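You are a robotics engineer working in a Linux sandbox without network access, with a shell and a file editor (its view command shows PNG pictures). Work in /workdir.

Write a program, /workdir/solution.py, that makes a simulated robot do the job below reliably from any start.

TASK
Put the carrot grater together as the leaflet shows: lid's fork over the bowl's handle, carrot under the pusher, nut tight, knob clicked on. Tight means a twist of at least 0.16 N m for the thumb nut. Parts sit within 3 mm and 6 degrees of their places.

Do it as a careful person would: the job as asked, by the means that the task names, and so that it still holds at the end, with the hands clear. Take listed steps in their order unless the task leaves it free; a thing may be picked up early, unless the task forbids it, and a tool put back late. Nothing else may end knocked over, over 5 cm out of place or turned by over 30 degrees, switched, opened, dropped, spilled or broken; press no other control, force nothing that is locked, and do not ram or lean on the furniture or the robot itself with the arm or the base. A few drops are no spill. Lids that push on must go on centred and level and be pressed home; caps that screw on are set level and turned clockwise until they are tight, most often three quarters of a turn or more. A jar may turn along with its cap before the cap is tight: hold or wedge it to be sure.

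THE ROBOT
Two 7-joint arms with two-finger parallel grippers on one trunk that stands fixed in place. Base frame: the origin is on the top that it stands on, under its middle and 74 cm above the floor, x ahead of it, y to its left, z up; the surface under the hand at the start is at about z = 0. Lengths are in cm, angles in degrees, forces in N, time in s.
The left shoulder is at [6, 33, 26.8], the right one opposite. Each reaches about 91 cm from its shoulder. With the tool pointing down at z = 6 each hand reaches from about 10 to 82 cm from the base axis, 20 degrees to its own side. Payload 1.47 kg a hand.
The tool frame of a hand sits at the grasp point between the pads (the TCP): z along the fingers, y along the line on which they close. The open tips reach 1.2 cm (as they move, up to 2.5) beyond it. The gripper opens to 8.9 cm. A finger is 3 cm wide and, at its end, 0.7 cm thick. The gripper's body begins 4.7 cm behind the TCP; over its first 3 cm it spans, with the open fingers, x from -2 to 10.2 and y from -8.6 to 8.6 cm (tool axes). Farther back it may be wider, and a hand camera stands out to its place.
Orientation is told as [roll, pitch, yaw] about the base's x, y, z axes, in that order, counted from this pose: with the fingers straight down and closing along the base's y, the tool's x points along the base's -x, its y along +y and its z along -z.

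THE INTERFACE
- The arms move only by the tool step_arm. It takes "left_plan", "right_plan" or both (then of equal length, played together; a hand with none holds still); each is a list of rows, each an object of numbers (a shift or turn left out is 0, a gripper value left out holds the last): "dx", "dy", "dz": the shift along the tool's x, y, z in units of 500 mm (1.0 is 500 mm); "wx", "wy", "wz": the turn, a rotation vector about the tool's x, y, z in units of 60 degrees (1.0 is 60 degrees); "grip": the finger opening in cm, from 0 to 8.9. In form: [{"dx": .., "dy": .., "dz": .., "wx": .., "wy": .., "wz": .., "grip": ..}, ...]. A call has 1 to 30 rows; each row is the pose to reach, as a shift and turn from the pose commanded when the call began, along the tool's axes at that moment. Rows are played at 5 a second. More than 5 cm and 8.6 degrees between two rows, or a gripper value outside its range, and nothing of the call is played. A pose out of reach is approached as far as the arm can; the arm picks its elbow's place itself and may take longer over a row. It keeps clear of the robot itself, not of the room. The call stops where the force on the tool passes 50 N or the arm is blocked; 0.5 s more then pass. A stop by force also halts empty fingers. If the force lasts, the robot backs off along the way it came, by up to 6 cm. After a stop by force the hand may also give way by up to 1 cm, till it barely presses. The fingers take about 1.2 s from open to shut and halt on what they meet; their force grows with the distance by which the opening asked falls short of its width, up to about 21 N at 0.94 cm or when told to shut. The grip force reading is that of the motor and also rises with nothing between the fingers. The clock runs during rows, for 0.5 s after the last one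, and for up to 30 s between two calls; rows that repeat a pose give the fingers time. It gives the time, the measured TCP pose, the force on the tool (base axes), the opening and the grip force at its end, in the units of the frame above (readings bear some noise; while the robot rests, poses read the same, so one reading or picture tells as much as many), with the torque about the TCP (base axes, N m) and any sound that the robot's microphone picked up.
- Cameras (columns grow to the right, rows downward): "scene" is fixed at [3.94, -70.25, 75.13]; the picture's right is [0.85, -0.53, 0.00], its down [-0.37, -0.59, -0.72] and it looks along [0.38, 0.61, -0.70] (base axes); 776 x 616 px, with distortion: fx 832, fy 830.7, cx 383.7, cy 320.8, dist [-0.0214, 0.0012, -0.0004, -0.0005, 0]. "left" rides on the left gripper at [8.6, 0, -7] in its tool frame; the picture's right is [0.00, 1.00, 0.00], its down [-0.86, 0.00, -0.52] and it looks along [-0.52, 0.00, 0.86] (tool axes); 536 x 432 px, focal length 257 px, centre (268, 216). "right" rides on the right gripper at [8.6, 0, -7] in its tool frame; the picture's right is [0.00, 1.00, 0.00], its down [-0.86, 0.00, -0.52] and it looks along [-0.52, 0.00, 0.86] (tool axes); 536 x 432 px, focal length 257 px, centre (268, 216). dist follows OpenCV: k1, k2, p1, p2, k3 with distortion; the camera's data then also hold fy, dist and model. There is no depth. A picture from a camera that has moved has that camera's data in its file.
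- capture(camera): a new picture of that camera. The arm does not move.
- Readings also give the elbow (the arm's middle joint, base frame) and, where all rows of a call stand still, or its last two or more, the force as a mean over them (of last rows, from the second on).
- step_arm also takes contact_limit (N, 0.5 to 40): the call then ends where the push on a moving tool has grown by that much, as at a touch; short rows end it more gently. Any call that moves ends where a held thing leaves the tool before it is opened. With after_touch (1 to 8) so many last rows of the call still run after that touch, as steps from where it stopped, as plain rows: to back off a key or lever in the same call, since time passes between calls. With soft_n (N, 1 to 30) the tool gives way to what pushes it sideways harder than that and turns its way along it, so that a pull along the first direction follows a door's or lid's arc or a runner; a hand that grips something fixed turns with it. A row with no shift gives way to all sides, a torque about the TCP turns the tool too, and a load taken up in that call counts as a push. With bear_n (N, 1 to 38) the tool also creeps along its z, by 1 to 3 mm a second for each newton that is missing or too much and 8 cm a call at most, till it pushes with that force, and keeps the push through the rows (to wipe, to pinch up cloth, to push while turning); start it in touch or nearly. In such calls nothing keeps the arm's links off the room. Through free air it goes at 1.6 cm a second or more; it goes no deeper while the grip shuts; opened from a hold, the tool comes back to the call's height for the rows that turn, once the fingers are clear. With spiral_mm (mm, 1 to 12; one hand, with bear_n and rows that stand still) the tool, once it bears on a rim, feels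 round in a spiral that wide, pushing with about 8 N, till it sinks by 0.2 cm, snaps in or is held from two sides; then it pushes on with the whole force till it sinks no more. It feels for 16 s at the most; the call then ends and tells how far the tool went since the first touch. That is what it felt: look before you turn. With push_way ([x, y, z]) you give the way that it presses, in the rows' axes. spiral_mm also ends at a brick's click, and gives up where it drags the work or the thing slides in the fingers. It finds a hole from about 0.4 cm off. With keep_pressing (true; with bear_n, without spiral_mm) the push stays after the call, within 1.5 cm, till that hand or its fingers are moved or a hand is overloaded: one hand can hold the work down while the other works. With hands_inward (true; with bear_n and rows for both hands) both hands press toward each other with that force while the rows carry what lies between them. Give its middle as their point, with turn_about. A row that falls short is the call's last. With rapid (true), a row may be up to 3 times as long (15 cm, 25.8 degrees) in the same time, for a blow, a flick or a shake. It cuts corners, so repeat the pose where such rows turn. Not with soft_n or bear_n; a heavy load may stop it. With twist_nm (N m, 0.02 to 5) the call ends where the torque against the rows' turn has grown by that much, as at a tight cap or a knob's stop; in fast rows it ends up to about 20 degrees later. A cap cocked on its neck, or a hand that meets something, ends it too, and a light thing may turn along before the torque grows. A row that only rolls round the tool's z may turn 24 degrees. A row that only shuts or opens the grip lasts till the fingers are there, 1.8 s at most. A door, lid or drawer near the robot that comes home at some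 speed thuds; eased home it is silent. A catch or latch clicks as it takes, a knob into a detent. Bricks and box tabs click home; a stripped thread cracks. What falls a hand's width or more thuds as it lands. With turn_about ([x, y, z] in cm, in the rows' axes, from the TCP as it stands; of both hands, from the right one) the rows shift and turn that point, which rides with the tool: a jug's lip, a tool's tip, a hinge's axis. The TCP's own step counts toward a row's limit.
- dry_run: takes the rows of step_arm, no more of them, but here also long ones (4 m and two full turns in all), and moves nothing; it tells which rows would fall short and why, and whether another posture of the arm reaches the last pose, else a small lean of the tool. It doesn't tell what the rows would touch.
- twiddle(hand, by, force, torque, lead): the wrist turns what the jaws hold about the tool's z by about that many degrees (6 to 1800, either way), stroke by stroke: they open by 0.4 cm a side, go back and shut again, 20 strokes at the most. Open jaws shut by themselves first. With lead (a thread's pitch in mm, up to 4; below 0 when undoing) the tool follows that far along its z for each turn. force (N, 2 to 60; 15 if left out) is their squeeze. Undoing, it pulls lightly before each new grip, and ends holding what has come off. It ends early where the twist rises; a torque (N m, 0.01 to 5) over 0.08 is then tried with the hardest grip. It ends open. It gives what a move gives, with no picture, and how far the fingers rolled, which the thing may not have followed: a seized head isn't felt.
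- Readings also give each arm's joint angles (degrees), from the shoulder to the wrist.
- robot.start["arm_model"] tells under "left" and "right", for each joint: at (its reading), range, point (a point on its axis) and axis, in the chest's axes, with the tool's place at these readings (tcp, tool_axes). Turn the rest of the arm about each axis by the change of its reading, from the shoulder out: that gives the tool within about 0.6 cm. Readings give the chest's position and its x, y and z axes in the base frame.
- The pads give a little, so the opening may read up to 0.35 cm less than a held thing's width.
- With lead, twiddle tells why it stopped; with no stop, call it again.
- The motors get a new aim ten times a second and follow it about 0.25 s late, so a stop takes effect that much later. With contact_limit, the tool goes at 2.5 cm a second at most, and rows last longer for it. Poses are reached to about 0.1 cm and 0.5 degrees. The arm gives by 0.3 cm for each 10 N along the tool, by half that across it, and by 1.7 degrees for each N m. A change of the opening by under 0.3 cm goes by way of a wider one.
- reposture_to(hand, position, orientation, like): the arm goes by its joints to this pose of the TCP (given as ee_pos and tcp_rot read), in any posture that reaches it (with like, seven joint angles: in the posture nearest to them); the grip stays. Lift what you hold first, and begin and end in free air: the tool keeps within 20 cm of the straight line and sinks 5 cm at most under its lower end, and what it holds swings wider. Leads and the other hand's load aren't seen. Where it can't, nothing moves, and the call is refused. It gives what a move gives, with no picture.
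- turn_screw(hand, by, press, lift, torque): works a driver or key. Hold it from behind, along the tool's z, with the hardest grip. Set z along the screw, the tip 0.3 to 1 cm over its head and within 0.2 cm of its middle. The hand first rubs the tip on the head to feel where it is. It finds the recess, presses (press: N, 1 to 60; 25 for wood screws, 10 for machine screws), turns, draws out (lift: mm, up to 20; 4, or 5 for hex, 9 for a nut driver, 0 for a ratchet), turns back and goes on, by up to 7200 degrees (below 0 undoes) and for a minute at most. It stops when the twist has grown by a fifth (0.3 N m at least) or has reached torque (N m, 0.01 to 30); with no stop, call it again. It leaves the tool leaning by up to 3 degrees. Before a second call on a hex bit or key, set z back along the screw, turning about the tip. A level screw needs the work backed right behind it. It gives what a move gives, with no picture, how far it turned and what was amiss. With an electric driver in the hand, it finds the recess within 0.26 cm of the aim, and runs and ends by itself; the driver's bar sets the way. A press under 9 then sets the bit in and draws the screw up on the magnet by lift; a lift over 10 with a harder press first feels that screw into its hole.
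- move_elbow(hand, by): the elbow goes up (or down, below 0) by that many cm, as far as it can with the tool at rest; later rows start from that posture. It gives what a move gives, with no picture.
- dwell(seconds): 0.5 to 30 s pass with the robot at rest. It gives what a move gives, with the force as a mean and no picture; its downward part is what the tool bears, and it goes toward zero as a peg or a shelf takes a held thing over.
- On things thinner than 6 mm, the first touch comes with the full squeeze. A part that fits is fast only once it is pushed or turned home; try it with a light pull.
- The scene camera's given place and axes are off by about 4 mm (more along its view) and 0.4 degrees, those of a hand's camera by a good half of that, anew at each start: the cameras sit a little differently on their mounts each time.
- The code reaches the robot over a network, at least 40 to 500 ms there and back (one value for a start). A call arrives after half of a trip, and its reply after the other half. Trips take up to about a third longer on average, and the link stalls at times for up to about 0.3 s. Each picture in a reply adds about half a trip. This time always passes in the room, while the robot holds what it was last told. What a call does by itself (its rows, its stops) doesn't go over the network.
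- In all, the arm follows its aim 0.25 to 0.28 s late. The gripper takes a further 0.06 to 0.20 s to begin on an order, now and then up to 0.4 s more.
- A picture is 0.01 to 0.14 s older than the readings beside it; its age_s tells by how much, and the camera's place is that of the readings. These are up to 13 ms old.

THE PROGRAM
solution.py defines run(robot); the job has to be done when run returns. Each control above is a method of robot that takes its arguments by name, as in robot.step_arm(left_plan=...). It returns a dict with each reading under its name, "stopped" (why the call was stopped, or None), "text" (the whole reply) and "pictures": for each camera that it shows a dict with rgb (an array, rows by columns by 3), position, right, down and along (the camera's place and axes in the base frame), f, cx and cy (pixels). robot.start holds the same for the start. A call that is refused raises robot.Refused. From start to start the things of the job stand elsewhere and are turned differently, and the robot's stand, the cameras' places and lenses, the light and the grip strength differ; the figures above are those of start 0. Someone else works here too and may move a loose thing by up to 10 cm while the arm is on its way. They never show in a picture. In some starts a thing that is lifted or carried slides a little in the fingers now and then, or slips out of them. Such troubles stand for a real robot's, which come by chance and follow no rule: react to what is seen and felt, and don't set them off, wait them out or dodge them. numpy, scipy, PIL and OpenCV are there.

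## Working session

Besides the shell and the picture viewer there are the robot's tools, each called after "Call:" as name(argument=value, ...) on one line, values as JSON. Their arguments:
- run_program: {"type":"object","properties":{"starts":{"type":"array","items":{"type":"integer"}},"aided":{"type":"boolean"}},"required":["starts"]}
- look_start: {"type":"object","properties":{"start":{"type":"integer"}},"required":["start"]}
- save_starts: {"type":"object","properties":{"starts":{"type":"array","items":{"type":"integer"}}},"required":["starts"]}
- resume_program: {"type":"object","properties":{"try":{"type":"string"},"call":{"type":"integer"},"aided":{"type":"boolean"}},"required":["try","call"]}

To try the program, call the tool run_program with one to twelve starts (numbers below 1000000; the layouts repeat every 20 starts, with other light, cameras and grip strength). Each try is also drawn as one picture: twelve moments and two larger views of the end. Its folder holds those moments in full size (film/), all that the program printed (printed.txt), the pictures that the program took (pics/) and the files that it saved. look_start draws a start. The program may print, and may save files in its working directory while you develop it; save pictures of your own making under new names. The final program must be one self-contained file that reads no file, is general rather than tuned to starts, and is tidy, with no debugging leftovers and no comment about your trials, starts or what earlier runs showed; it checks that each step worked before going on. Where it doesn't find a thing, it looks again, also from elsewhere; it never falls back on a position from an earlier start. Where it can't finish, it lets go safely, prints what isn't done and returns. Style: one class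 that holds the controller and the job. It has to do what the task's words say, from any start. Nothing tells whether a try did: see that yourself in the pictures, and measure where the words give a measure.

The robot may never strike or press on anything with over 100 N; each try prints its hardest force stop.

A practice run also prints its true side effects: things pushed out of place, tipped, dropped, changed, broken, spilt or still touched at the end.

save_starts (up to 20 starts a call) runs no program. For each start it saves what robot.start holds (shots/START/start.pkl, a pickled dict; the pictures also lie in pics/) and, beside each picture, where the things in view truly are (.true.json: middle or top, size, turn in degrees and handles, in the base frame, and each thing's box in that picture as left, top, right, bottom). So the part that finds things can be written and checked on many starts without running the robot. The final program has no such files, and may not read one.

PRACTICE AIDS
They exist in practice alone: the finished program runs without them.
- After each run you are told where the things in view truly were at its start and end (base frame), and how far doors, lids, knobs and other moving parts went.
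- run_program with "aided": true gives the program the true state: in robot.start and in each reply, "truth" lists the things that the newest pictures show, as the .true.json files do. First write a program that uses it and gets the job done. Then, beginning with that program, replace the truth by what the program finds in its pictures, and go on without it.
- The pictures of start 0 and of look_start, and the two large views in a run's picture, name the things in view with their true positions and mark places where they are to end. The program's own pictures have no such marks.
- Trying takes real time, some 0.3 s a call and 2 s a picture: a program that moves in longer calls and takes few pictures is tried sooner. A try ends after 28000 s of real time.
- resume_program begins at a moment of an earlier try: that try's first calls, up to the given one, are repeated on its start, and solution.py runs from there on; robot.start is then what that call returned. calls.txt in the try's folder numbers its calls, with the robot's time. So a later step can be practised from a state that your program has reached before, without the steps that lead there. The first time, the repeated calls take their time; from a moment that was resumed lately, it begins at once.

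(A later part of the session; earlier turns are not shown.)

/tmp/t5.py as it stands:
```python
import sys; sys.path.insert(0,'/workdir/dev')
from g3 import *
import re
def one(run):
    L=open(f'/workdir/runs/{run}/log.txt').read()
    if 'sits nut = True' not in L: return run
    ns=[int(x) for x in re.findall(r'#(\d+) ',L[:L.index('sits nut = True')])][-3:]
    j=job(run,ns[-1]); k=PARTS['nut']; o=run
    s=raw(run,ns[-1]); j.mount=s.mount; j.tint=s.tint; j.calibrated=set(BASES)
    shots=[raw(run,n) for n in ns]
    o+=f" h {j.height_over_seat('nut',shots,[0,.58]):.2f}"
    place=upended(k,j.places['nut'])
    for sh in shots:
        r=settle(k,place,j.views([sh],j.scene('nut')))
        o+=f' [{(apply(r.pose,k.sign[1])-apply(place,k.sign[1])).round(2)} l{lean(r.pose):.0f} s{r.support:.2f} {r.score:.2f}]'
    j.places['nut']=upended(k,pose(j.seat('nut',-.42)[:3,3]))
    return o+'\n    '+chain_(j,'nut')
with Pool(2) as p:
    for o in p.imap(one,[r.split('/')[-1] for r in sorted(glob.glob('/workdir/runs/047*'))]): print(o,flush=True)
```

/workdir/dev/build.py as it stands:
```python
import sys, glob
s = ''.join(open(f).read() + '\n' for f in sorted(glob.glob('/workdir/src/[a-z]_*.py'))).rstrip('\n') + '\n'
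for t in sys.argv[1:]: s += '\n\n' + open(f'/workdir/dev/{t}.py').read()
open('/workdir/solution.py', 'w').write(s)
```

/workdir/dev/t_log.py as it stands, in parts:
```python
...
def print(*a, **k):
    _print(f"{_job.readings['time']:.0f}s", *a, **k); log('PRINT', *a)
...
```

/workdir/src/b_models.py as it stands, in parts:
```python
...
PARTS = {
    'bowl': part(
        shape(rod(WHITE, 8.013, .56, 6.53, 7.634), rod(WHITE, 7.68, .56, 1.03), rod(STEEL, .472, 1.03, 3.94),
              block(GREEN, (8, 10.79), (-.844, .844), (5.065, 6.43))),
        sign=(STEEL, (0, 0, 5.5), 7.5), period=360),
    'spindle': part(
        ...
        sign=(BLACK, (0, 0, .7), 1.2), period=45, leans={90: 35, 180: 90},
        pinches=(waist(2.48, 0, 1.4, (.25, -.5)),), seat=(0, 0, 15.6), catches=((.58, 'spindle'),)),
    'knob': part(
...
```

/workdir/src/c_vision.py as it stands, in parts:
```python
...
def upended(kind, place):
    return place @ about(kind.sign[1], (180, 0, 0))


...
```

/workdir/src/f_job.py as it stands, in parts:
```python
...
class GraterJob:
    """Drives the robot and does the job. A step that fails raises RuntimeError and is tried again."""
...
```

```bash
cd /workdir && export OMP_NUM_THREADS=1 OPENBLAS_NUM_THREADS=1 && python3 dev/g3.py nut 047_start1003 047_start1005 047_start1042 047_start1094 047_start93 047_start1072 | cut -c1-250; sed -i 's/waist(2.48, 0, 1.4, (.25, -.5))/waist(2.48, 0, 1.4, (.25, -.5, -.9))/' src/b_models.py; python3 /tmp/t5.py | grep '^  '; python3 dev/g3.py nut 047_start1003 047_start1005 047_start1042 047_start1094 047_start93 047_start1072 | cut -c1-250; python3 /tmp/t2.py | cut -c1-300
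```

```text
047_start1003 nut [ 34.21 -17.34   2.31] y-130.7 l90.0: | r w2.48 s2.2 [ 33.1 -18.7   4.2] h49 t-20 > [24.  12.2  4.2] h169 t35 c2.4 (6s) | l w2.48 s2.2 [25.  12.   3.8] h-26 t-0 > [39.2 -1.9 19.2] h-45 t-0 c0.9 (0s)
047_start1005 nut [ 26.69 -20.78   2.22] y14.8 l90.0: NONE (15s)
047_start1042 nut [ 17.62 -18.51   1.27] y5.9 l90.0: | r w2.48 s2.2 [ 19.4 -18.3   3.2] h-174 t-20 > [30.   5.9  4.2] h-174 t35 c2.4 (5s) | r w2.48 s2.2 [31.   6.   3.7] h36 t0 > [ 39.2 -11.9  19.3] h30 t-0 c0.8 (0s)
047_start1094 nut [ 27.27 -19.18   2.24] y-31.4 l90.0: | r w2.48 s2.0 [ 29.3 -20.4   4. ] h-31 t45 > [37.6  7.6 18.8] h15 t-45 c2.3 (0s)
047_start93 nut [26.93 -7.69  2.24] y-141.6 l90.0: | l w2.48 s2.2 [25.2 -9.   3.9] h38 t-35 > [ 37.8 -16.2  18.7] h150 t55 c2.5 (0s)
047_start1072 nut [ 28.94 -19.75   2.29] y-164.3 l90.0: | l w2.48 s2.2 [ 27.3 -20.2   4.2] h16 t-20 > [24.8 11.1  4.2] h-104 t35 c2.2 (5s) | l w2.48 s2.2 [25.  12.   3.8] h-29 t-0 > [39.2 -2.  19.2] h-45 t-0 c0.9 (0s)
    nut [39.14 -1.9  17.48] y0.0 l180.0: | l w2.48 s2.2 [40.  -0.5 18.6] h60 t55 > [25.9  7.6  3.9] h-120 t-35 c2.2 (4s) | l w2.48 s2.0 [24.4  4.9  4.1] h-120 t45 > [38.7 -0.2 18.4] h-75 t-45 c2.2 (0s)
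    nut [ 39.17 -16.97  17.39] y0.0 l180.0: | r w2.48 s1.2 [ 38.6 -15.   18.1] h105 t55 > [35.8  3.7  4.3] h-30 t-35 c2.7 (7s) | r w2.48 s2.2 [38.1  2.4  3.9] h150 t-45 > [ 40.1 -18.5  18.3] h-60 t45 c2.5 (0s)
    nut [ 39.19 -16.96  17.5 ] y0.0 l180.0: | r w2.48 s2.0 [ 39.7 -15.   18.2] h75 t55 > [35.8  3.7  4.3] h-30 t-35 c2.4 (5s) | r w2.48 s2.2 [37.9  2.5  3.9] h150 t-35 > [ 38.4 -15.6  18.3] h120 t55 c2.3 (0s)
    nut [39.2  -1.92 17.57] y0.0 l180.0: | l w2.48 s2.2 [39.7  0.  18.3] h75 t55 > [25.7  7.2  4.3] h-120 t-35 c2.2 (5s) | l w2.48 s2.0 [24.4  4.9  4. ] h-120 t45 > [38.8 -0.2 18.5] h-75 t-45 c2.2 (0s)
    nut [39.37 -1.93 17.42] y0.0 l180.0: NONE (35s)
    nut [ 39.18 -11.88  17.54] y0.0 l180.0: | r w2.48 s2.2 [ 37.7 -10.4  18.2] h135 t55 > [38.2  5.3  4.3] h150 t-35 c2.2 (4s) | r w2.48 s2.2 [36.1  6.5  3.9] h-30 t-35 > [ 38.  -10.7  18.3] h135 t55 c2.1 (0s)
    nut [ 39.2  -16.94  17.53] y0.0 l180.0: | r w2.48 s2.2 [ 40.4 -18.1  18.6] h-45 t55 > [35.4  3.9  3.9] h-30 t-35 c1.9 (3s) | r w2.48 s2.2 [37.9  2.5  3.9] h150 t-35 > [ 38.4 -15.5  18.3] h120 t55 c2.3 (0s)
    nut [39.19 -1.98 17.47] y0.0 l180.0: | l w2.48 s2.2 [38.7 -0.  18.2] h105 t55 > [25.7  7.2  4.3] h-120 t-35 c2.2 (4s) | l w2.48 s2.0 [24.4  4.9  4. ] h-120 t45 > [38.7 -0.3 18.4] h-75 t-45 c2.2 (0s)
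    nut [39.3   8.07 17.44] y0.0 l180.0: | l w2.48 s2.2 [38.8 10.  18.1] h105 t55 > [29.8 -8.3  4.3] h-30 t-35 c2.1 (4s) | r w2.48 s2.2 [31.9 -9.5  4.2] h-30 t35 > [37.3  8.6 18.2] h-15 t-55 c2.5 (0s)
    nut [39.24  8.01 17.44] y0.0 l180.0: | l w2.48 s2.0 [39.2 10.  18.1] h90 t55 > [29.8 -8.3  4.3] h-30 t-35 c2.3 (4s) | r w2.48 s2.2 [31.9 -9.5  3.9] h-30 t35 > [37.7  8.4 18.2] h-15 t-55 c2.3 (0s)
    nut [ 39.25 -17.    17.55] y0.0 l180.0: | r w2.48 s2.2 [ 40.4 -18.2  18.6] h-45 t55 > [35.4  3.9  3.9] h-30 t-35 c1.9 (3s) | r w2.48 s2.2 [37.9  2.5  3.9] h150 t-35 > [ 38.4 -15.6  18.3] h120 t55 c2.3 (0s)
047_start1003 nut [ 34.21 -17.34   2.31] y-130.7 l90.0: | r w2.48 s2.2 [ 33.1 -18.7   4.2] h49 t-20 > [24.  12.2  4.2] h169 t35 c2.4 (9s) | l w2.48 s2.2 [25.  12.   3.8] h-26 t-0 > [39.2 -1.9 19.2] h-45 t-0 c0.9 (1s)
047_start1005 nut [ 26.69 -20.78   2.22] y14.8 l90.0: NONE (25s)
047_start1042 nut [ 17.62 -18.51   1.27] y5.9 l90.0: | r w2.48 s2.2 [ 19.4 -18.3   3.2] h-174 t-20 > [30.   5.9  4.2] h-174 t35 c2.4 (8s) | r w2.48 s2.2 [31.   6.   3.7] h36 t0 > [ 39.2 -11.9  19.3] h30 t-0 c0.8 (1s)
047_start1094 nut [ 27.27 -19.18   2.24] y-31.4 l90.0: | r w2.48 s2.0 [ 28.9 -20.2   4. ] h-31 t45 > [37.6  7.6 18.4] h15 t-45 c2.1 (0s)
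047_start93 nut [26.93 -7.69  2.24] y-141.6 l90.0: | l w2.48 s2.0 [25.4 -8.9  4. ] h-142 t45 > [ 39.2 -15.2  18.5] h-90 t-45 c2.4 (0s)
047_start1072 nut [ 28.94 -19.75   2.29] y-164.3 l90.0: | l w2.48 s2.2 [ 27.3 -20.2   4.2] h16 t-20 > [24.8 11.1  4.2] h-104 t35 c2.2 (8s) | l w2.48 s2.2 [25.  12.   3.8] h-29 t-0 > [39.2 -2.  19.2] h-45 t-0 c0.9 (1s)
start61 crank [ 20.9  -10.38   2.65] y180.0 l170.5: | l w1.34 s1.2 [ 27.4 -10.4   4.7] h180 t-45 > [ 33.9 -19.2   7.8] h150 t57 c4.3 (5s) | r w2.38 s2.2 [ 39.4 -22.4   3.8] h-45 t-0 > [39.2  3.  17.3] h74 t-0 c0.8 (0s)
start61 crank [ 24.33 -13.25   2.65] y-80.0 l170.5: | r w1.34 s2.2 [23.1 -6.3  4.3] h100 t36 > [ 35.9 -24.1   8.5] h70 t-67 c2.7 (4s) | r w2.38 s2.2 [ 37.9 -18.4   3.8] h55 t-0 > [39.2  3.  17.3] h74 t-0 c0.8 (0s)
start61 crank [26.56 -9.39  2.65] y20.0 l170.5: | l w1.34 s1.2 [ 19.6 -11.9   3.8] h-160 t45 > [ 34.1 -20.5   8.9] h-10 t-57 c3.5 (10s) | r w2.38 s2.2 [ 39.7 -21.5   3.8] h-25 t-0 > [39.2  3.  17.3] h74 t-0 c0.8 (0s)
start1094 crank [ 36.39 -25.55   1.63] y-168.0 l170.5: | r w1.34 s2.2 [ 42.4 -24.3   4.1] h12 t36 > [ 41.8 -24.7   7.4] h72 t-67 c2.8 (4s) | r w2.38 s2.2 [ 43.8 -18.4   3.7] h57 t-0 > [39.2  8.2 17.3] h75 t-0 c0.9 (0s)
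start70 crank [ 26.11 -35.98   2.64] y110.0 l170.5: | r w1.34 s2.2 [ 28.3 -42.1   4.6] h-70 t45 > [33.7  3.7  7.8] h140 t-57 c2.1 (4s) | r w2.38 s2.2 [28.9  7.8  3.7] h125 t0 > [ 39.2 -16.9  17.4] h75 t-0 c0.9 (0s)
start1042 crank [29.58 -9.47  0.98] y-82.0 l0.0: | r w0.67 s1.2 [ 29.4 -15.4   5.1] h8 t-15 > [34.2  8.4  5.1] h98 t-15 c2.9 (7s) | r w2.38 s2.2 [28.3  8.6  3.7] h173 t-0 > [ 39.2 -11.8  17.3] h75 t-0 c1.1 (0s)
start61 nut [29.84  3.03  1.02] y0.0 l0.0: | l w2.48 s2.0 [28.8  3.   4.1] h180 t15 > [39.9  3.8 19.6] h45 t15 c2.3 (2s)
start63 nut [32.63 -8.58  1.04] y0.0 l0.0: | l w2.48 s2.0 [31.9 -9.3  4.1] h-135 t15 > [39.9 -1.3 19.7] h45 t15 c2.4 (2s)
start63 knob [32.58 -8.6   1.04] y0.0 l0.0: | l w2.34 s2.2 [31.4 -9.8  4.3] h-135 t30 > [39.4 -6.3 18.9] h75 t30 c1.9 (3s)
start63 carrot [32.37 -8.78  1.04] y0.0 l0.0: | l w2.78 s2.2 [31.6 -9.5  5.3] h-135 t15 > [40.   3.4 14.9] h45 t15 c1.6 (2s)
```

```bash
cd /workdir && sed -i 's/waist(2.48, 0, 1.4, (.25, -.5, -.9))/waist(2.48, 0, 1.4, (.25, -.5))/' src/b_models.py; for L in runs/0{35,36,37,38,44,46,47}*/log.txt; do grep -B1 "sits nut" $L | grep height_over | awk '{printf "%s ", $7}'; done | tr ' ' '\n' | sort -g | tr '\n' ' '; echo; grep -B12 -A6 "height_over_seat nut.*inf" runs/046_start2014/log.txt | cut -c1-200
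cat > dev/t_flip.py <<'E'
_sits = GraterJob.sits
_flipped = False
def sits_(j, name):
    global _flipped
    r = _sits(j, name)
    if r and name == 'nut' and not _flipped and j.robot.start.get('truth'):
        _flipped = True; print('TEST FLIP')
        j.places[name] = upended(PARTS[name], j.places[name]); return False
    return r
GraterJob.sits = sits_
E
python3 dev/build.py t_log t_drop t_shove t_flip; python3 -c "import solution"
```

```text
-0.42 -0.11 -0.10 -0.07 -0.06 -0.05 -0.05 -0.04 -0.03 -0.03 -0.02 -0.02 -0.01 -0.00 -0.00 0.00 0.01 0.01 0.01 0.01 0.01 0.01 0.02 0.02 0.02 0.03 0.03 0.04 0.04 0.04 0.05 0.05 0.06 0.06 0.06 0.08 0.08 0.10 0.10 0.11 0.12 0.12 0.13 0.15 0.16 0.20 inf 
1025.4   refit spindle <1> <1> = True fit([39.24  8.02  1.78] y157.5 l5.8 s0.33 e35)
1032.6   play right <21> = True {'contact_limit': 2.5} at [38.1   6.85 19.15] h45 t0 off [ 0.03  0.05 -0.06] F [-0.3, 0.2, 0.4] T [0.03, -0.05, -0.02] g 2.41   H [-0.1  -0.11 -0.19]
1032.6  > let_go 
1035.7   > look_over 
1040.8    #113 right [39.21  8.02 22.93] h90 t0 TRUE [7.1, -2.7, 0.7] y-121.0 t0
1045.7    #114 right [39.24  8.04 22.95] h15 t-0 TRUE [7.1, -2.7, 0.7] y-121.0 t0
1050.7    #115 right [39.29  8.04 23.01] h-60 t0 TRUE [7.1, -2.7, 0.7] y-121.0 t0
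1050.7    refit lid <3> = True fit([39.24  8.04  6.25] y-90.3 l0.4 s0.67 e1091)
1050.7    refit bowl <3> = True fit([39.23  8.02  0.97] y-90.3 l0.0 s0.72 e59)
1050.7    refit spindle <3> = False fit([39.24  8.04  1.78] y144.5 l4.9 s0.32 e65)
1050.7    refit crank <3> = True fit([39.25  8.04 14.46] y-95.2 l3.6 s0.62 e651)
1050.7   look_over  = <3> 
1050.7   height_over_seat nut <3> <2> = inf fit([38.36  7.17 16.72] y73.5 l0.7 s0.06 e521)
1050.7  sits nut = False 
1050.7 PRINT Trouble: the nut does not sit in its place.
1050.7 > install nut
1050.7  > pick nut
1050.7   > search nut
1056.5    #116 right [40.93  4.07 23.74] h-20 t-15 TRUE [7.1, -2.7, 0.7] y-121.0 t0
```

```bash
cd /workdir && python3 dev/build.py t_log t_drop t_flip; python3 -c "import solution"
```

```text
(no output)
```

Call:
run_program(starts=[1009,1011,1032,1003,1005,1042,1070,1094,2006,2019,2008,2016], aided=true)

```text
start 1009: the program ran to its end; ended at 1395 s after 591 calls; force stops 0; side effects: none; picture: runs/048_start1009/film.png
truly, at the start (base frame, cm): drive spindle middle [54.1, 14.7, 7.7], turned 73.0 degrees; grating disc middle [43.7, -36.7, 1.8], turned 3.0 degrees; grater lid middle [27.0, 8.5, 3.7], turned -59.0 degrees; carrot piece middle [16.2, -43.2, 1.9], turned -19.0 degrees; food pusher middle [23.0, -18.0, 3.2], turned -33.0 degrees; crank arm middle [41.4, -52.7, 1.3], turned 150.0 degrees; thumb nut middle [18.7, -27.6, 0.7], turned 155.0 degrees; crank knob middle [19.0, -35.5, 1.5], turned 137.0 degrees; grater bowl middle [39.2, -18.4, 4.3], turned -90.0 degrees; grater board middle [37.2, -17.0, 1.9], turned -90.0 degrees; leaflet middle [64.8, -18.0, 13.3], turned -90.0 degrees
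truly, at the end (base frame, cm): drive spindle middle [39.2, -17.0, 9.5], turned -6.0 degrees; grating disc middle [39.2, -17.0, 6.6], turned -3.0 degrees; grater lid middle [39.3, -17.7, 9.1], turned -90.0 degrees; food pusher middle [39.2, -12.4, 12.1], turned -31.0 degrees; crank arm middle [39.2, -19.8, 15.9], turned -90.0 degrees; thumb nut middle [39.2, -17.0, 16.7], turned -23.0 degrees; crank knob middle [39.2, -22.8, 17.2], turned 86.0 degrees
438s Trouble: the crank is not where it was.
491s TEST DROP crank from [ 49.89 -54.34  14.99] y149.6 l0.4
505s Trouble: the crank slipped out of the fingers.
658s TEST DROP nut from [ 25.64 -24.29  12.55] y85.3 l0.1
672s Trouble: the nut slipped out of the fingers.
757s TEST FLIP
757s Trouble: the nut does not sit in its place.
864s Trouble: the nut does not sit in its place.
925s Trouble: the hand did not settle over the nut.
1395s The grater is put together.
touches {'spindle': 1, 'disc': 1, 'lid': 1, 'crank': 1, 'nut': 5, 'knob': 1} real 3051

start 1011: the program ran to its end; ended at 1226 s after 466 calls; force stops 0; side effects: none; picture: runs/048_start1011/film.png
truly, at the start (base frame, cm): drive spindle middle [49.3, 41.2, 1.3], turned 40.0 degrees; grating disc middle [45.8, -34.1, 1.6], turned -82.0 degrees; grater lid middle [35.5, 23.7, 3.7], turned -174.0 degrees; carrot piece middle [21.7, -13.5, 2.9], turned -160.0 degrees; food pusher middle [50.9, 22.9, 3.2], turned 81.0 degrees; crank arm middle [22.4, 0.3, 2.3], turned -45.0 degrees; thumb nut middle [13.7, -10.9, 0.7], turned -164.0 degrees; crank knob middle [22.9, -29.0, 2.5], turned 57.0 degrees; grater bowl middle [39.2, -3.4, 4.3], turned -90.0 degrees; grater board middle [37.2, -2.0, 1.9], turned -90.0 degrees; leaflet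 middle [64.9, -0.3, 13.3], turned -89.0 degrees
truly, at the end (base frame, cm): drive spindle middle [39.2, -2.0, 9.5], turned 96.0 degrees; grating disc middle [39.2, -2.0, 6.6], turned 99.0 degrees; grater lid middle [39.2, -2.7, 9.1], turned -90.0 degrees; food pusher middle [39.2, 2.6, 12.1], turned 68.0 degrees; crank arm middle [39.5, -4.8, 15.8], turned -84.0 degrees; thumb nut middle [39.2, -2.0, 16.8], turned 136.0 degrees; crank knob middle [22.9, -29.0, 2.5], turned 57.0 degrees
221s TEST DROP disc from [ 42.18 -33.76   5.83] y-172.3 l7.4
234s Trouble: the disc slipped out of the fingers.
423s TEST DROP carrot from [ 23.97 -10.83  16.  ] y18.6 l0.8
435s Trouble: the carrot slipped out of the fingers.
669s TEST FLIP
669s Trouble: the nut does not sit in its place.
830s Trouble: the nut does not sit in its place.
898s Trouble: no grasp takes the nut to its place.
1002s Trouble: the nut does not sit in its place.
1014s Trouble: no grasp takes the nut to its place.
1122s Trouble: the nut does not sit in its place.
1136s Trouble: no grasp takes the nut to its place.
1218s Trouble: the nut is not between the fingers.
1226s Not done: put the nut in, tighten the nut, put the knob in, point the crank along the handle.
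touches {'spindle': 1, 'disc': 1, 'lid': 1, 'pusher': 1, 'crank': 1, 'nut': 2} real 2510

start 1032: the program ran to its end; ended at 1330 s after 499 calls; force stops 0; side effects: none; picture: runs/048_start1032/film.png
truly, at the start (base frame, cm): drive spindle middle [23.6, 6.1, 8.7], turned -100.0 degrees; grating disc middle [31.8, -37.9, 1.3], turned 23.0 degrees; grater lid middle [28.8, 26.2, 3.7], turned -128.0 degrees; carrot piece middle [51.4, -11.3, 2.9], turned -73.0 degrees; food pusher middle [24.7, -0.4, 3.2], turned 61.0 degrees; crank arm middle [12.9, -22.8, 1.3], turned -45.0 degrees; thumb nut middle [28.3, -19.9, 1.7], turned -91.0 degrees; crank knob middle [24.1, -25.0, 2.5], turned -129.0 degrees; grater bowl middle [39.2, -3.4, 4.3], turned -90.0 degrees; grater board middle [37.2, -2.0, 1.9], turned -90.0 degrees; leaflet middle [64.8, -3.3, 13.3], turned -91.0 degrees
truly, at the end (base frame, cm): drive spindle middle [39.2, -2.0, 9.5], turned 85.0 degrees; grating disc middle [39.2, -2.0, 6.6], turned 171.0 degrees; grater lid middle [39.2, -2.7, 9.1], turned -90.0 degrees; food pusher middle [39.2, 2.6, 12.1], turned 52.0 degrees; crank arm middle [38.9, -4.8, 15.8], turned -95.0 degrees; thumb nut middle [39.2, -2.0, 16.8], turned 12.0 degrees; crank knob middle [24.1, -25.0, 2.5], turned -129.0 degrees
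141s TEST DROP spindle from [30.29  1.82  9.05] y63.8 l0.1
151s Trouble: the spindle slipped out of the fingers.
405s Trouble: the disc slipped out of the fingers.
766s TEST DROP nut from [ 31.98 -11.03  15.66] y79.3 l0.2
777s Trouble: the nut slipped out of the fingers.
864s TEST FLIP
864s Trouble: the nut does not sit in its place.
1032s Trouble: the nut does not sit in its place.
1043s Trouble: no grasp takes the nut to its place.
1157s Trouble: the nut does not sit in its place.
1170s Trouble: no grasp takes the nut to its place.
1291s Trouble: the nut does not sit in its place.
1291s Trouble: no grasp takes the nut to its place.
1330s Not done: put the nut in, tighten the nut, put the knob in, point the crank along the handle.
touches {'spindle': 2, 'disc': 2, 'lid': 1, 'pusher': 1, 'crank': 1, 'nut': 5} real 2646

start 1003: the program ran to its end; ended at 1979 s after 925 calls; force stops 0; side effects: none; picture: runs/048_start1003/film.png
truly, at the start (base frame, cm): drive spindle middle [51.4, 31.1, 7.7], turned -13.0 degrees; grating disc middle [44.2, -30.2, 1.8], turned -18.0 degrees; grater lid middle [29.2, 21.6, 3.7], turned -107.0 degrees; carrot piece middle [17.4, -30.2, 1.3], turned 100.0 degrees; food pusher middle [55.6, 24.6, 2.2], turned -179.0 degrees; crank arm middle [15.4, -11.9, 1.3], turned -23.0 degrees; thumb nut middle [33.8, -17.8, 1.7], turned 154.0 degrees; crank knob middle [24.4, -35.3, 1.5], turned -168.0 degrees; grater bowl middle [39.2, -3.4, 4.3], turned -90.0 degrees; grater board middle [37.2, -2.0, 1.9], turned -90.0 degrees; leaflet middle [64.2, -2.0, 13.3], turned -90.0 degrees
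truly, at the end (base frame, cm): drive spindle middle [39.2, -2.0, 9.5], turned -92.0 degrees; grating disc middle [39.2, -2.0, 6.6], turned 0.0 degrees; grater lid middle [39.2, -2.7, 9.1], turned -90.0 degrees; food pusher middle [39.2, 2.6, 12.1], turned 124.0 degrees; crank arm middle [39.1, -4.8, 15.8], turned -92.0 degrees; thumb nut middle [39.2, -2.0, 16.8], turned -69.0 degrees; crank knob middle [24.4, -35.3, 1.5], turned -168.0 degrees
142s TEST DROP spindle from [51.18 25.22  9.02] y71.6 l0.4
155s Trouble: the spindle slipped out of the fingers.
657s TEST FLIP
657s Trouble: the nut does not sit in its place.
858s Trouble: the nut does not sit in its place.
894s Trouble: no grasp takes the nut to its place.
1308s Trouble: the nut did not get tight.
1641s Trouble: the nut did not get tight.
1973s Trouble: the nut did not get tight.
1979s Not done: tighten the nut, put the knob in, point the crank along the handle.
touches {'spindle': 1, 'disc': 1, 'lid': 1, 'carrot': 1, 'crank': 1, 'nut': 2} real 4447

start 1005: the program ran to its end; ended at 1850 s after 767 calls; force stops 0; side effects: none; picture: runs/048_start1005/film.png
truly, at the start (base frame, cm): drive spindle middle [44.3, 13.6, 8.7], turned 88.0 degrees; grating disc middle [49.6, -47.9, 1.8], turned 85.0 degrees; grater lid middle [26.6, 3.6, 3.7], turned -19.0 degrees; carrot piece middle [28.6, -52.3, 1.9], turned 65.0 degrees; food pusher middle [46.9, -3.8, 3.2], turned -153.0 degrees; crank arm middle [14.4, -25.1, 1.3], turned -47.0 degrees; thumb nut middle [27.4, -20.6, 1.7], turned -11.0 degrees; crank knob middle [18.3, -41.6, 1.5], turned 110.0 degrees; grater bowl middle [39.2, -18.4, 4.3], turned -90.0 degrees; grater board middle [37.2, -17.0, 1.9], turned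 -90.0 degrees; leaflet middle [64.2, -17.0, 13.3], turned -90.0 degrees
truly, at the end (base frame, cm): drive spindle middle [39.2, -17.1, 9.5], turned -6.0 degrees; grating disc middle [39.2, -17.1, 6.6], turned 86.0 degrees; grater lid middle [39.3, -17.8, 9.1], turned -90.0 degrees; food pusher middle [39.3, -12.5, 12.1], turned -63.0 degrees; crank arm middle [39.2, -19.8, 15.9], turned -90.0 degrees; thumb nut middle [39.2, -17.1, 16.7], turned -102.0 degrees; crank knob middle [39.2, -22.9, 17.2], turned 135.0 degrees
truly, parts that move: door lever turns from 0 (shut) to 40 (open) degrees: -0 at the start, -0 to -0 on the way, -0 at the end
467s TEST DROP pusher from [46.41 -4.44 13.57] y177.2 l0.8
479s Trouble: the pusher slipped out of the fingers.
778s TEST FLIP
778s Trouble: the nut does not sit in its place.
886s Trouble: the nut is still hard to reach.
1334s TEST DROP knob from [ 21.29 -43.36  13.98] y169.9 l0.4
1349s Trouble: the knob slipped out of the fingers.
1402s Trouble: no grasp takes the knob to its place.
1465s Trouble: no grasp takes the knob to its place.
1520s Trouble: no grasp takes the knob to its place.
1580s Trouble: no grasp takes the knob to its place.
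1645s Trouble: no grasp takes the knob to its place.
1850s The grater is put together.
touches {'spindle': 1, 'disc': 1, 'lid': 1, 'pusher': 1, 'crank': 1, 'nut': 7, 'knob': 2} real 3911

start 1042: the program ran to its end; ended at 1203 s after 529 calls; force stops 0; side effects: none; picture: runs/048_start1042/film.png
truly, at the start (base frame, cm): drive spindle middle [57.3, 16.3, 7.7], turned 97.0 degrees; grating disc middle [35.1, -36.3, 1.8], turned -56.0 degrees; grater lid middle [25.7, 13.1, 3.7], turned -63.0 degrees; carrot piece middle [16.2, -32.2, 1.9], turned 121.0 degrees; food pusher middle [48.5, 18.9, 3.2], turned -99.0 degrees; crank arm middle [25.1, -13.5, 2.3], turned -134.0 degrees; thumb nut middle [18.3, -18.4, 0.7], turned 43.0 degrees; crank knob middle [21.9, -40.8, 2.5], turned -85.0 degrees; grater bowl middle [39.2, -13.4, 4.3], turned -90.0 degrees; leaflet middle [64.2, -12.0, 13.3], turned -90.0 degrees; grater board middle [37.2, -12.0, 1.9], turned -90.0 degrees
truly, at the end (base frame, cm): drive spindle middle [39.2, -12.0, 9.5], turned -5.0 degrees; grating disc middle [39.2, -12.0, 6.6], turned 89.0 degrees; grater lid middle [39.2, -12.7, 9.1], turned -90.0 degrees; food pusher middle [39.2, -7.4, 12.1], turned -96.0 degrees; crank arm middle [39.3, -14.8, 15.9], turned -89.0 degrees; thumb nut middle [39.2, -12.0, 16.7], turned -63.0 degrees; crank knob middle [39.3, -17.8, 17.2], turned 9.0 degrees
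224s TEST DROP spindle from [51.83  2.86  9.01] y-21.2 l0.2
236s Trouble: the spindle slipped out of the fingers.
709s TEST DROP nut from [ 29.28 -16.61  16.49] y167.6 l0.0
720s Trouble: the nut slipped out of the fingers.
798s TEST FLIP
798s Trouble: the nut does not sit in its place.
798s Trouble: no grasp takes the nut to its place.
1203s The grater is put together.
touches {'spindle': 2, 'disc': 1, 'lid': 1, 'crank': 1, 'nut': 2, 'knob': 2} real 2784

start 1070: the program ran to its end; ended at 1355 s after 493 calls; force stops 0; side effects: none; picture: runs/048_start1070/film.png
truly, at the start (base frame, cm): drive spindle middle [49.7, 11.4, 8.7], turned 51.0 degrees; grating disc middle [44.9, -43.9, 1.8], turned 13.0 degrees; grater lid middle [30.4, 10.2, 3.7], turned 15.0 degrees; carrot piece middle [20.6, -51.0, 1.9], turned -22.0 degrees; food pusher middle [28.7, -4.6, 3.2], turned 27.0 degrees; crank arm middle [28.9, -40.8, 2.3], turned -50.0 degrees; thumb nut middle [26.0, -15.8, 1.7], turned 133.0 degrees; crank knob middle [15.5, -40.3, 1.5], turned 36.0 degrees; grater bowl middle [39.2, -18.4, 4.3], turned -90.0 degrees; grater board middle [37.2, -17.0, 1.9], turned -90.0 degrees; leaflet middle [64.6, -17.0, 13.3], turned -90.0 degrees
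truly, at the end (base frame, cm): drive spindle middle [39.2, -17.0, 9.5], turned 6.0 degrees; grating disc middle [39.2, -17.0, 6.6], turned 8.0 degrees; grater lid middle [39.2, -17.7, 9.1], turned -90.0 degrees; food pusher middle [39.3, -12.4, 12.1], turned 38.0 degrees; crank arm middle [39.5, -19.8, 15.8], turned -84.0 degrees; thumb nut middle [39.3, -17.0, 16.8], turned -85.0 degrees; crank knob middle [15.5, -40.3, 1.5], turned 36.0 degrees
306s TEST DROP lid from [29.66  9.98 18.59] y14.7 l0.2
321s Trouble: the lid slipped out of the fingers.
492s Trouble: the carrot is not where it was.
655s TEST DROP crank from [ 30.33 -32.16  11.22] y-56.2 l0.4
669s Trouble: the crank slipped out of the fingers.
825s TEST FLIP
825s Trouble: the nut does not sit in its place.
916s Trouble: the nut is not between the fingers.
997s Trouble: the nut does not sit in its place.
1018s Trouble: no grasp takes the nut to its place.
1092s Trouble: the nut is not between the fingers.
1179s Trouble: the nut does not sit in its place.
1263s Trouble: no grasp takes the nut to its place.
1349s Trouble: the nut is not between the fingers.
1355s Not done: put the nut in, tighten the nut, put the knob in, point the crank along the handle.
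touches {'spindle': 2, 'disc': 1, 'lid': 1, 'pusher': 1, 'crank': 2, 'nut': 2} real 2621

start 1094: the program ran to its end; ended at 804 s after 277 calls; force stops 0; side effects: none; picture: runs/048_start1094/film.png
truly, at the start (base frame, cm): drive spindle middle [55.6, 38.3, 7.7], turned 167.0 degrees; grating disc middle [42.0, -25.9, 1.5], turned 48.0 degrees; grater lid middle [28.2, 34.0, 3.7], turned 132.0 degrees; carrot piece middle [17.4, 2.7, 1.3], turned 93.0 degrees; food pusher middle [47.6, 21.4, 3.2], turned 104.0 degrees; crank arm middle [24.1, -12.7, 2.3], turned -17.0 degrees; thumb nut middle [27.9, -19.5, 1.7], turned 106.0 degrees; crank knob middle [17.6, -7.3, 1.5], turned 149.0 degrees; grater bowl middle [39.2, 6.6, 4.3], turned -90.0 degrees; leaflet middle [64.9, 8.3, 13.3], turned -90.0 degrees; grater board middle [37.2, 8.0, 1.9], turned -90.0 degrees
truly, at the end (base frame, cm): drive spindle middle [39.2, 8.1, 9.5], turned 163.0 degrees; grating disc middle [39.2, 8.0, 6.6], turned -108.0 degrees; grater lid middle [39.2, 7.4, 9.1], turned -90.0 degrees; food pusher middle [39.3, 12.7, 12.0], turned 93.0 degrees; crank arm middle [17.8, -6.9, 1.0], turned -76.0 degrees; thumb nut middle [27.9, -19.5, 1.7], turned 106.0 degrees; crank knob middle [17.1, -8.0, 1.5], turned 152.0 degrees
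530s TEST DROP crank from [24.03 -1.06  9.3 ] y-41.0 l0.4
543s Trouble: the crank slipped out of the fingers.
556s Trouble: no grasp takes the crank to its place.
593s Trouble: no grasp takes the crank to its place.
630s Trouble: no grasp takes the crank to its place.
661s Trouble: no grasp takes the crank to its place.
698s Trouble: no grasp takes the crank to its place.
738s Trouble: no grasp takes the crank to its place.
776s Trouble: no grasp takes the crank to its place.
804s Not done: put the crank in, put the nut in, tighten the nut, put the knob in, point the crank along the handle.
touches {'spindle': 1, 'disc': 1, 'lid': 1, 'carrot': 1} real 1595

start 2006: the program ran to its end; ended at 1664 s after 670 calls; force stops 0; side effects: none; picture: runs/048_start2006/film.png
truly, at the start (base frame, cm): drive spindle middle [52.1, 22.5, 8.7], turned -18.0 degrees; grating disc middle [44.7, -29.5, 1.8], turned -70.0 degrees; grater lid middle [26.8, 15.7, 3.7], turned 22.0 degrees; food pusher middle [47.1, 8.6, 3.2], turned -38.0 degrees; crank arm middle [11.7, -21.9, 1.3], turned -149.0 degrees; thumb nut middle [32.1, -24.2, 1.7], turned 71.0 degrees; grater bowl middle [39.2, -8.4, 4.3], turned -90.0 degrees; grater board middle [37.2, -7.0, 1.9], turned -90.0 degrees; leaflet middle [64.2, -7.0, 13.3], turned -90.0 degrees
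truly, at the end (base frame, cm): drive spindle middle [39.2, -7.0, 9.5], turned -5.0 degrees; grating disc middle [39.2, -7.0, 6.6], turned -4.0 degrees; grater lid middle [39.2, -7.7, 9.1], turned -90.0 degrees; food pusher middle [39.1, -2.4, 12.1], turned -12.0 degrees; crank arm middle [39.2, -9.8, 15.9], turned -90.0 degrees; thumb nut middle [39.2, -7.0, 16.7], turned -16.0 degrees; crank knob middle [39.2, -12.8, 17.2], turned -94.0 degrees
511s TEST DROP crank from [ 29.28 -13.04  16.8 ] y-132.1 l0.1
524s Trouble: the crank slipped out of the fingers.
637s TEST DROP nut from [ 32.72 -17.39  13.24] y55.2 l0.2
650s Trouble: the nut slipped out of the fingers.
756s TEST FLIP
756s Trouble: the nut does not sit in its place.
895s Trouble: the nut is still hard to reach.
967s Trouble: the nut does not sit in its place.
979s Trouble: no grasp takes the nut to its place.
1105s Trouble: the nut does not sit in its place.
1664s The grater is put together.
touches {'spindle': 1, 'disc': 1, 'lid': 1, 'pusher': 1, 'crank': 1, 'nut': 10, 'knob': 2} real 3542

start 2019: the program ran to its end; ended at 1332 s after 519 calls; force stops 0; side effects: none; picture: runs/048_start2019/film.png
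truly, at the start (base frame, cm): drive spindle middle [64.7, 24.0, 1.3], turned 48.0 degrees; grating disc middle [38.9, -38.7, 1.7], turned 104.0 degrees; grater lid middle [35.8, 12.2, 3.7], turned -91.0 degrees; carrot piece middle [21.6, -35.4, 2.9], turned 20.0 degrees; food pusher middle [45.8, 27.9, 1.7], turned -143.0 degrees; crank arm middle [27.4, -12.8, 2.3], turned -93.0 degrees; thumb nut middle [23.1, -10.9, 1.7], turned 87.0 degrees; crank knob middle [19.5, -17.0, 1.5], turned -88.0 degrees; grater bowl middle [39.2, -8.4, 4.3], turned -90.0 degrees; grater board middle [37.2, -7.0, 1.9], turned -90.0 degrees; leaflet middle [64.3, -1.6, 13.3], turned -90.0 degrees
truly, at the end (base frame, cm): drive spindle middle [39.2, -7.0, 9.5], turned -94.0 degrees; grating disc middle [39.2, -7.0, 6.6], turned 178.0 degrees; grater lid middle [39.2, -7.6, 9.1], turned -90.0 degrees; food pusher middle [39.2, -2.4, 12.1], turned 80.0 degrees; crank arm middle [39.0, -9.8, 15.8], turned -94.0 degrees; thumb nut middle [39.2, -7.0, 16.8], turned 113.0 degrees; crank knob middle [19.5, -17.0, 1.5], turned -88.0 degrees
547s TEST DROP pusher from [34.78 16.71  7.55] y-116.0 l76.6
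561s Trouble: the pusher slipped out of the fingers.
838s TEST FLIP
838s Trouble: the nut does not sit in its place.
988s Trouble: the nut does not sit in its place.
1008s Trouble: no grasp takes the nut to its place.
1122s Trouble: the nut does not sit in its place.
1122s Trouble: no grasp takes the nut to its place.
1204s Trouble: the nut is not between the fingers.
1279s Trouble: the nut does not sit in its place.
1290s Trouble: no grasp takes the nut to its place.
1332s Not done: put the nut in, tighten the nut, put the knob in, point the crank along the handle.
touches {'spindle': 2, 'disc': 2, 'lid': 1, 'pusher': 12, 'crank': 1, 'nut': 2} real 2753

start 2008: the program ran to its end; ended at 1677 s after 593 calls; force stops 0; side effects: none; picture: runs/048_start2008/film.png
truly, at the start (base frame, cm): drive spindle middle [50.4, 34.5, 7.7], turned 172.0 degrees; grating disc middle [39.2, -36.7, 0.8], turned 129.0 degrees; grater lid middle [30.7, 35.7, 3.5], turned 116.0 degrees; carrot piece middle [7.7, -9.2, 1.9], turned -90.0 degrees; food pusher middle [31.4, 17.2, 3.2], turned 122.0 degrees; crank arm middle [13.0, -24.7, 1.3], turned 100.0 degrees; thumb nut middle [46.7, -14.0, 1.7], turned 6.0 degrees; crank knob middle [23.5, -13.1, 2.5], turned 1.0 degrees; leaflet middle [59.6, 7.8, 13.3], turned -89.0 degrees; grater bowl middle [34.2, 1.6, 4.3], turned -90.0 degrees; grater board middle [32.2, 3.0, 1.9], turned -90.0 degrees
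truly, at the end (base frame, cm): drive spindle middle [34.2, 3.0, 9.5], turned 97.0 degrees; grating disc middle [34.2, 3.0, 6.6], turned 98.0 degrees; grater lid middle [34.2, 2.3, 9.1], turned -90.0 degrees; food pusher middle [34.2, 7.6, 12.1], turned 88.0 degrees; crank arm middle [34.5, 0.2, 15.8], turned -83.0 degrees; thumb nut middle [34.2, 3.0, 16.8], turned 163.0 degrees; crank knob middle [23.5, -13.1, 2.5], turned 1.0 degrees
313s TEST DROP lid from [30.84 33.56 18.5 ] y124.6 l5.2
328s Trouble: the lid slipped out of the fingers.
647s TEST DROP crank from [24.16 15.88 12.43] y-32.6 l0.2
660s Trouble: the crank slipped out of the fingers.
864s TEST FLIP
864s Trouble: the nut does not sit in its place.
1104s Trouble: the nut does not sit in its place.
1178s Trouble: the hand did not settle over the nut.
1309s Trouble: no grasp takes the nut to its place.
1431s Trouble: the nut does not sit in its place.
1460s Trouble: no grasp takes the nut to its place.
1566s Trouble: the nut does not sit in its place.
1639s Trouble: no grasp takes the nut to its place.
1676s Not done: put the nut in, tighten the nut, put the knob in, point the crank along the handle.
touches {'disc': 2, 'lid': 1, 'pusher': 1, 'crank': 3, 'nut': 11} real 3133

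start 2016: the program ran to its end; ended at 1139 s after 389 calls; force stops 0; side effects: none; picture: runs/048_start2016/film.png
truly, at the start (base frame, cm): drive spindle middle [35.7, 41.5, 1.3], turned -140.0 degrees; grating disc middle [40.8, -21.7, 1.8], turned 89.0 degrees; grater lid middle [30.1, 16.3, 3.7], turned 3.0 degrees; carrot piece middle [20.2, -31.3, 2.9], turned 115.0 degrees; food pusher middle [53.0, 24.9, 2.2], turned -80.0 degrees; crank arm middle [36.7, -39.8, 1.3], turned -108.0 degrees; thumb nut middle [26.4, -29.7, 1.7], turned -67.0 degrees; crank knob middle [24.1, -36.3, 1.5], turned -77.0 degrees; leaflet middle [59.2, -2.0, 13.3], turned -90.0 degrees; grater bowl middle [34.2, -3.4, 4.3], turned -90.0 degrees; grater board middle [32.2, -2.0, 1.9], turned -90.0 degrees
truly, at the end (base frame, cm): drive spindle middle [34.2, -2.0, 9.5], turned -83.0 degrees; grating disc middle [34.3, -2.0, 6.6], turned -83.0 degrees; grater lid middle [34.3, -2.7, 9.1], turned -90.0 degrees; food pusher middle [34.3, 2.6, 12.1], turned 174.0 degrees; crank arm middle [57.9, -28.5, 1.0], turned 43.0 degrees; thumb nut middle [26.4, -29.7, 1.7], turned -67.0 degrees; crank knob middle [24.1, -36.3, 1.5], turned -77.0 degrees
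151s Trouble: the fingers met something on the way to the spindle.
243s Trouble: the disc is not between the fingers.
489s TEST DROP carrot from [ 24.21 -30.29  18.53] y12.2 l0.3
504s Trouble: the carrot slipped out of the fingers.
740s TEST DROP crank from [ 38.8  -34.49  12.97] y-105.7 l0.3
754s Trouble: the crank slipped out of the fingers.
830s Trouble: no grasp takes the crank to its place.
907s Trouble: no grasp takes the crank to its place.
922s Trouble: no grasp takes the crank to its place.
968s Trouble: no grasp takes the crank to its place.
1014s Trouble: no grasp takes the crank to its place.
1056s Trouble: no grasp takes the crank to its place.
1101s Trouble: no grasp takes the crank to its place.
1139s Not done: put the crank in, put the nut in, tighten the nut, put the knob in, point the crank along the handle.
touches {'spindle': 1, 'disc': 1, 'lid': 1, 'carrot': 1, 'pusher': 1} real 2246
```

```bash
cd /workdir; for r in 1094 2016; do L=runs/048_start$r/log.txt; n=$(grep -n "TEST DROP crank" $L | head -1 | cut -d: -f1); sed -n "$n,\$p" $L | grep -v "settle\b.*fit\|fit_held\|refit" | cut -c1-200 | head -62; echo; done
```

```text
 530.4  PRINT TEST DROP crank from [24.03 -1.06  9.3 ] y-41.0 l0.4
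 534.5  set_grip left 0 = None 0.0 F 20.5
 542.8 PRINT Trouble: the crank slipped out of the fingers.
 542.8 > install crank
 542.8  > pick crank
 542.8   > search crank
 547.5    #58 left [38.37  5.39 23.69] h-107 t-15 TRUE [17.8, -6.9, 1.0] y-76.0 t90
 551.7    #59 left [41.63  6.34 23.77] h-37 t-15 TRUE [17.8, -6.9, 1.0] y-76.0 t90
 555.9    #60 left [41.76  9.73 23.67] h33 t-15 TRUE [17.8, -6.9, 1.0] y-76.0 t90
 555.9    locate crank <3> True = True 
 555.9   search  = True 
 555.9    > shove crank
 555.9 PRINT Trouble: no grasp takes the crank to its place.
 555.9 > install crank
 555.9  > pick crank
 555.9   > search crank
 582.7    #61 left [16.14 -5.68 23.61] h-141 t-15 TRUE [17.8, -6.9, 1.0] y-76.0 t90
 587.0    #62 left [19.41 -6.62 23.68] h-71 t-15 TRUE [17.8, -6.9, 1.0] y-76.0 t90
 592.9    #63 left [21.44 -3.95 23.74] h-1 t-15 TRUE [17.8, -6.9, 1.0] y-76.0 t90
 592.9    locate crank <3> True = True 
 592.9   search  = True 
 592.9    > shove crank
 592.9 PRINT Trouble: no grasp takes the crank to its place.
 592.9 > install crank
 592.9  > pick crank
 592.9   > search crank
 621.1    #64 left [16.13 -5.67 23.64] h-141 t-15 TRUE [17.8, -6.9, 1.0] y-76.0 t90
 625.3    #65 left [19.43 -6.72 23.63] h-71 t-15 TRUE [17.8, -6.9, 1.0] y-76.0 t90
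 629.5    #66 left [21.4  -3.93 23.64] h-1 t-15 TRUE [17.8, -6.9, 1.0] y-76.0 t90
 629.5    locate crank <3> True = True 
 629.5   search  = True 
 629.5    > shove crank
 629.5 PRINT Trouble: no grasp takes the crank to its place.
 629.5 > install crank
 629.5  > pick crank
 629.5   > search crank
 652.9    #67 left [16.23 -5.7  23.66] h-141 t-15 TRUE [17.8, -6.9, 1.0] y-76.0 t90
 657.1    #68 left [19.44 -6.71 23.62] h-72 t-15 TRUE [17.8, -6.9, 1.0] y-76.0 t90
 661.4    #69 left [21.44 -4.01 23.61] h-1 t-15 TRUE [17.8, -6.9, 1.0] y-76.0 t90
 661.4    locate crank <3> True = True 
 661.4   search  = True 
 661.4    > shove crank
 661.4 PRINT Trouble: no grasp takes the crank to its place.
 661.4 > install crank
 661.4  > pick crank
 661.4   > search crank
 689.8    #70 left [17.85 -5.6  23.7 ] h-139 t-15 TRUE [17.8, -6.9, 1.0] y-76.0 t90
 694.1    #71 left [21.13 -6.34 23.68] h-69 t-15 TRUE [17.8, -6.9, 1.0] y-76.0 t90
 698.3    #72 left [22.97 -3.66 23.72] h1 t-15 TRUE [17.8, -6.9, 1.0] y-76.0 t90
 698.3    locate crank <3> True = True 
 698.3   search  = True 
 698.3    > shove crank
 698.3 PRINT Trouble: no grasp takes the crank to its place.
 698.3 > install crank
 698.3  > pick crank
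 698.3   > search crank
 729.7    #73 left [16.2  -5.78 23.72] h-141 t-15 TRUE [17.8, -6.9, 1.0] y-76.0 t90
 733.9    #74 left [19.37 -6.73 23.71] h-71 t-15 TRUE [17.8, -6.9, 1.0] y-76.0 t90
 738.1    #75 left [21.42 -4.04 23.7 ] h-1 t-15 TRUE [17.8, -6.9, 1.0] y-76.0 t90
 738.1    locate crank <3> True = True 
 738.1   search  = True 
 738.1    > shove crank

 739.6  PRINT TEST DROP crank from [ 38.8  -34.49  12.97] y-105.7 l0.3
 744.1  set_grip right 0 = None 0.0 F 15.5
 753.8 PRINT Trouble: the crank slipped out of the fingers.
 753.8 > install crank
 753.8  > pick crank
 753.8   > search crank
 762.1    #70 right [37.72 -4.36 23.7 ] h-24 t-15 TRUE [48.0, -36.7, 1.0] y29.0 t90
 766.7    #71 right [37.16 -1.03 23.66] h46 t-15 TRUE [48.0, -36.7, 1.0] y29.0 t90
 771.3    #72 right [33.72 -0.47 23.7 ] h116 t-15 TRUE [48.0, -36.7, 1.0] y29.0 t90
 771.3    locate crank <3> True = True 
 771.3   search  = True 
 771.3   plan crank = plan(right [ 51.5  -36.69   2.64] h-61 t-0 -> [25.51 14.9   4.78] h179 t-55 spare 2.0 cost 3.1 DETOUR) 
 803.3   #73 right [ 51.54 -36.62   7.52] h-62 t-0 TRUE [48.0, -36.7, 1.0] y29.0 t90
 803.3    reaches right <3> <1> <12> <2> = False [3, 1, 12, 2]
 803.3    reaches right <3> <1> <11> <2> = False [3, 1, 11, 2]
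 803.3    reaches right <3> <1> <12> <2> = False [3, 1, 12, 2]
 803.3    > shove crank
 815.7     set_grip right 0 = None 0.01 F 16.8
 822.8     play right <12> = True {'contact_limit': 4} at [ 43.66 -39.82   2.92] h-60 t15 off [-0.11  0.06  0.05] F [0.3, -0.5, 0.5] T [0.01, -0.02, 0.0] g 0.01  
 827.2     play right <17> = True {'contact_limit': 4} at [ 49.32 -36.43   2.96] h-60 t15 off [0.04 0.02 0.01] F [0.5, -0.5, 0.5] T [-0.01, 0.0, 0.04] g 0.01  
 830.1 PRINT Trouble: no grasp takes the crank to its place.
 830.1 > install crank
 830.1  > pick crank
 830.1   > search crank
 835.6    #74 right [ 45.54 -39.69  23.68] h-75 t-15 TRUE [52.8, -32.4, 1.0] y42.0 t90
 840.1    #75 right [ 47.73 -37.11  23.71] h-6 t-15 TRUE [52.8, -32.4, 1.0] y42.0 t90
 844.7    #76 right [ 46.08 -34.19  23.62] h64 t-15 TRUE [52.8, -32.4, 1.0] y42.0 t90
 844.7    locate crank <3> True = True 
 844.7   search  = True 
 844.7   plan crank = plan(right [ 56.12 -31.39   2.87] h-48 t-0 -> [24.7  14.84  4.91] h162 t-55 spare 2.0 cost 2.6 DETOUR) 
 878.3   #77 right [ 56.   -31.49   8.02] h-48 t-0 TRUE [52.8, -32.4, 1.0] y42.0 t90
 878.3    reaches right <3> <1> <11> <2> = False [3, 1, 11, 2]
 878.3    reaches right <3> <1> <6> <2> = False [3, 1, 6, 2]
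 878.3    reaches right <3> <1> <11> <2> = False [3, 1, 11, 2]
 878.3    > shove crank
 892.4     set_grip right 0 = None 0.01 F 17.2
 899.9     play right <12> = True {'contact_limit': 4} at [ 48.32 -35.6    3.1 ] h-60 t15 off [-0.02 -0.08 -0.01] F [-0.5, 0.2, 0.0] T [0.04, -0.01, -0.01] g 0.01  
 904.3     play right <17> = True {'contact_limit': 4} at [ 54.1  -32.26   2.99] h-60 t15 off [ 0.01 -0.07  0.1 ] F [0.1, 1.0, -0.4] T [-0.02, -0.02, 0.03] g 0.01  
 907.3 PRINT Trouble: no grasp takes the crank to its place.
 907.3 > install crank
 907.3  > pick crank
 907.3   > search crank
 912.5    #78 right [ 50.79 -36.06  23.64] h-70 t-15 TRUE [57.9, -28.5, 1.0] y43.0 t90
 917.2    #79 right [ 52.84 -33.23  23.62] h-0 t-15 TRUE [57.9, -28.5, 1.0] y43.0 t90
 921.8    #80 right [ 50.83 -30.4   23.58] h70 t-15 TRUE [57.9, -28.5, 1.0] y43.0 t90
 921.8    locate crank <3> True = True 
 921.8   search  = True 
 921.8    > shove crank
 921.8 PRINT Trouble: no grasp takes the crank to its place.
 921.8 > install crank
 921.8  > pick crank
 921.8   > search crank
 958.9    #81 right [ 56.19 -32.17  23.64] h-66 t-15 TRUE [57.9, -28.5, 1.0] y43.0 t90
 963.5    #82 right [ 57.87 -29.22  23.66] h4 t-15 TRUE [57.9, -28.5, 1.0] y43.0 t90
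 968.1    #83 right [ 55.83 -26.53  23.71] h74 t-15 TRUE [57.9, -28.5, 1.0] y43.0 t90
 968.1    locate crank <3> True = True 
 968.1   search  = True 
 968.1    > shove crank
 968.1 PRINT Trouble: no grasp takes the crank to its place.
 968.1 > install crank
 968.1  > pick crank
 968.1   > search crank
```

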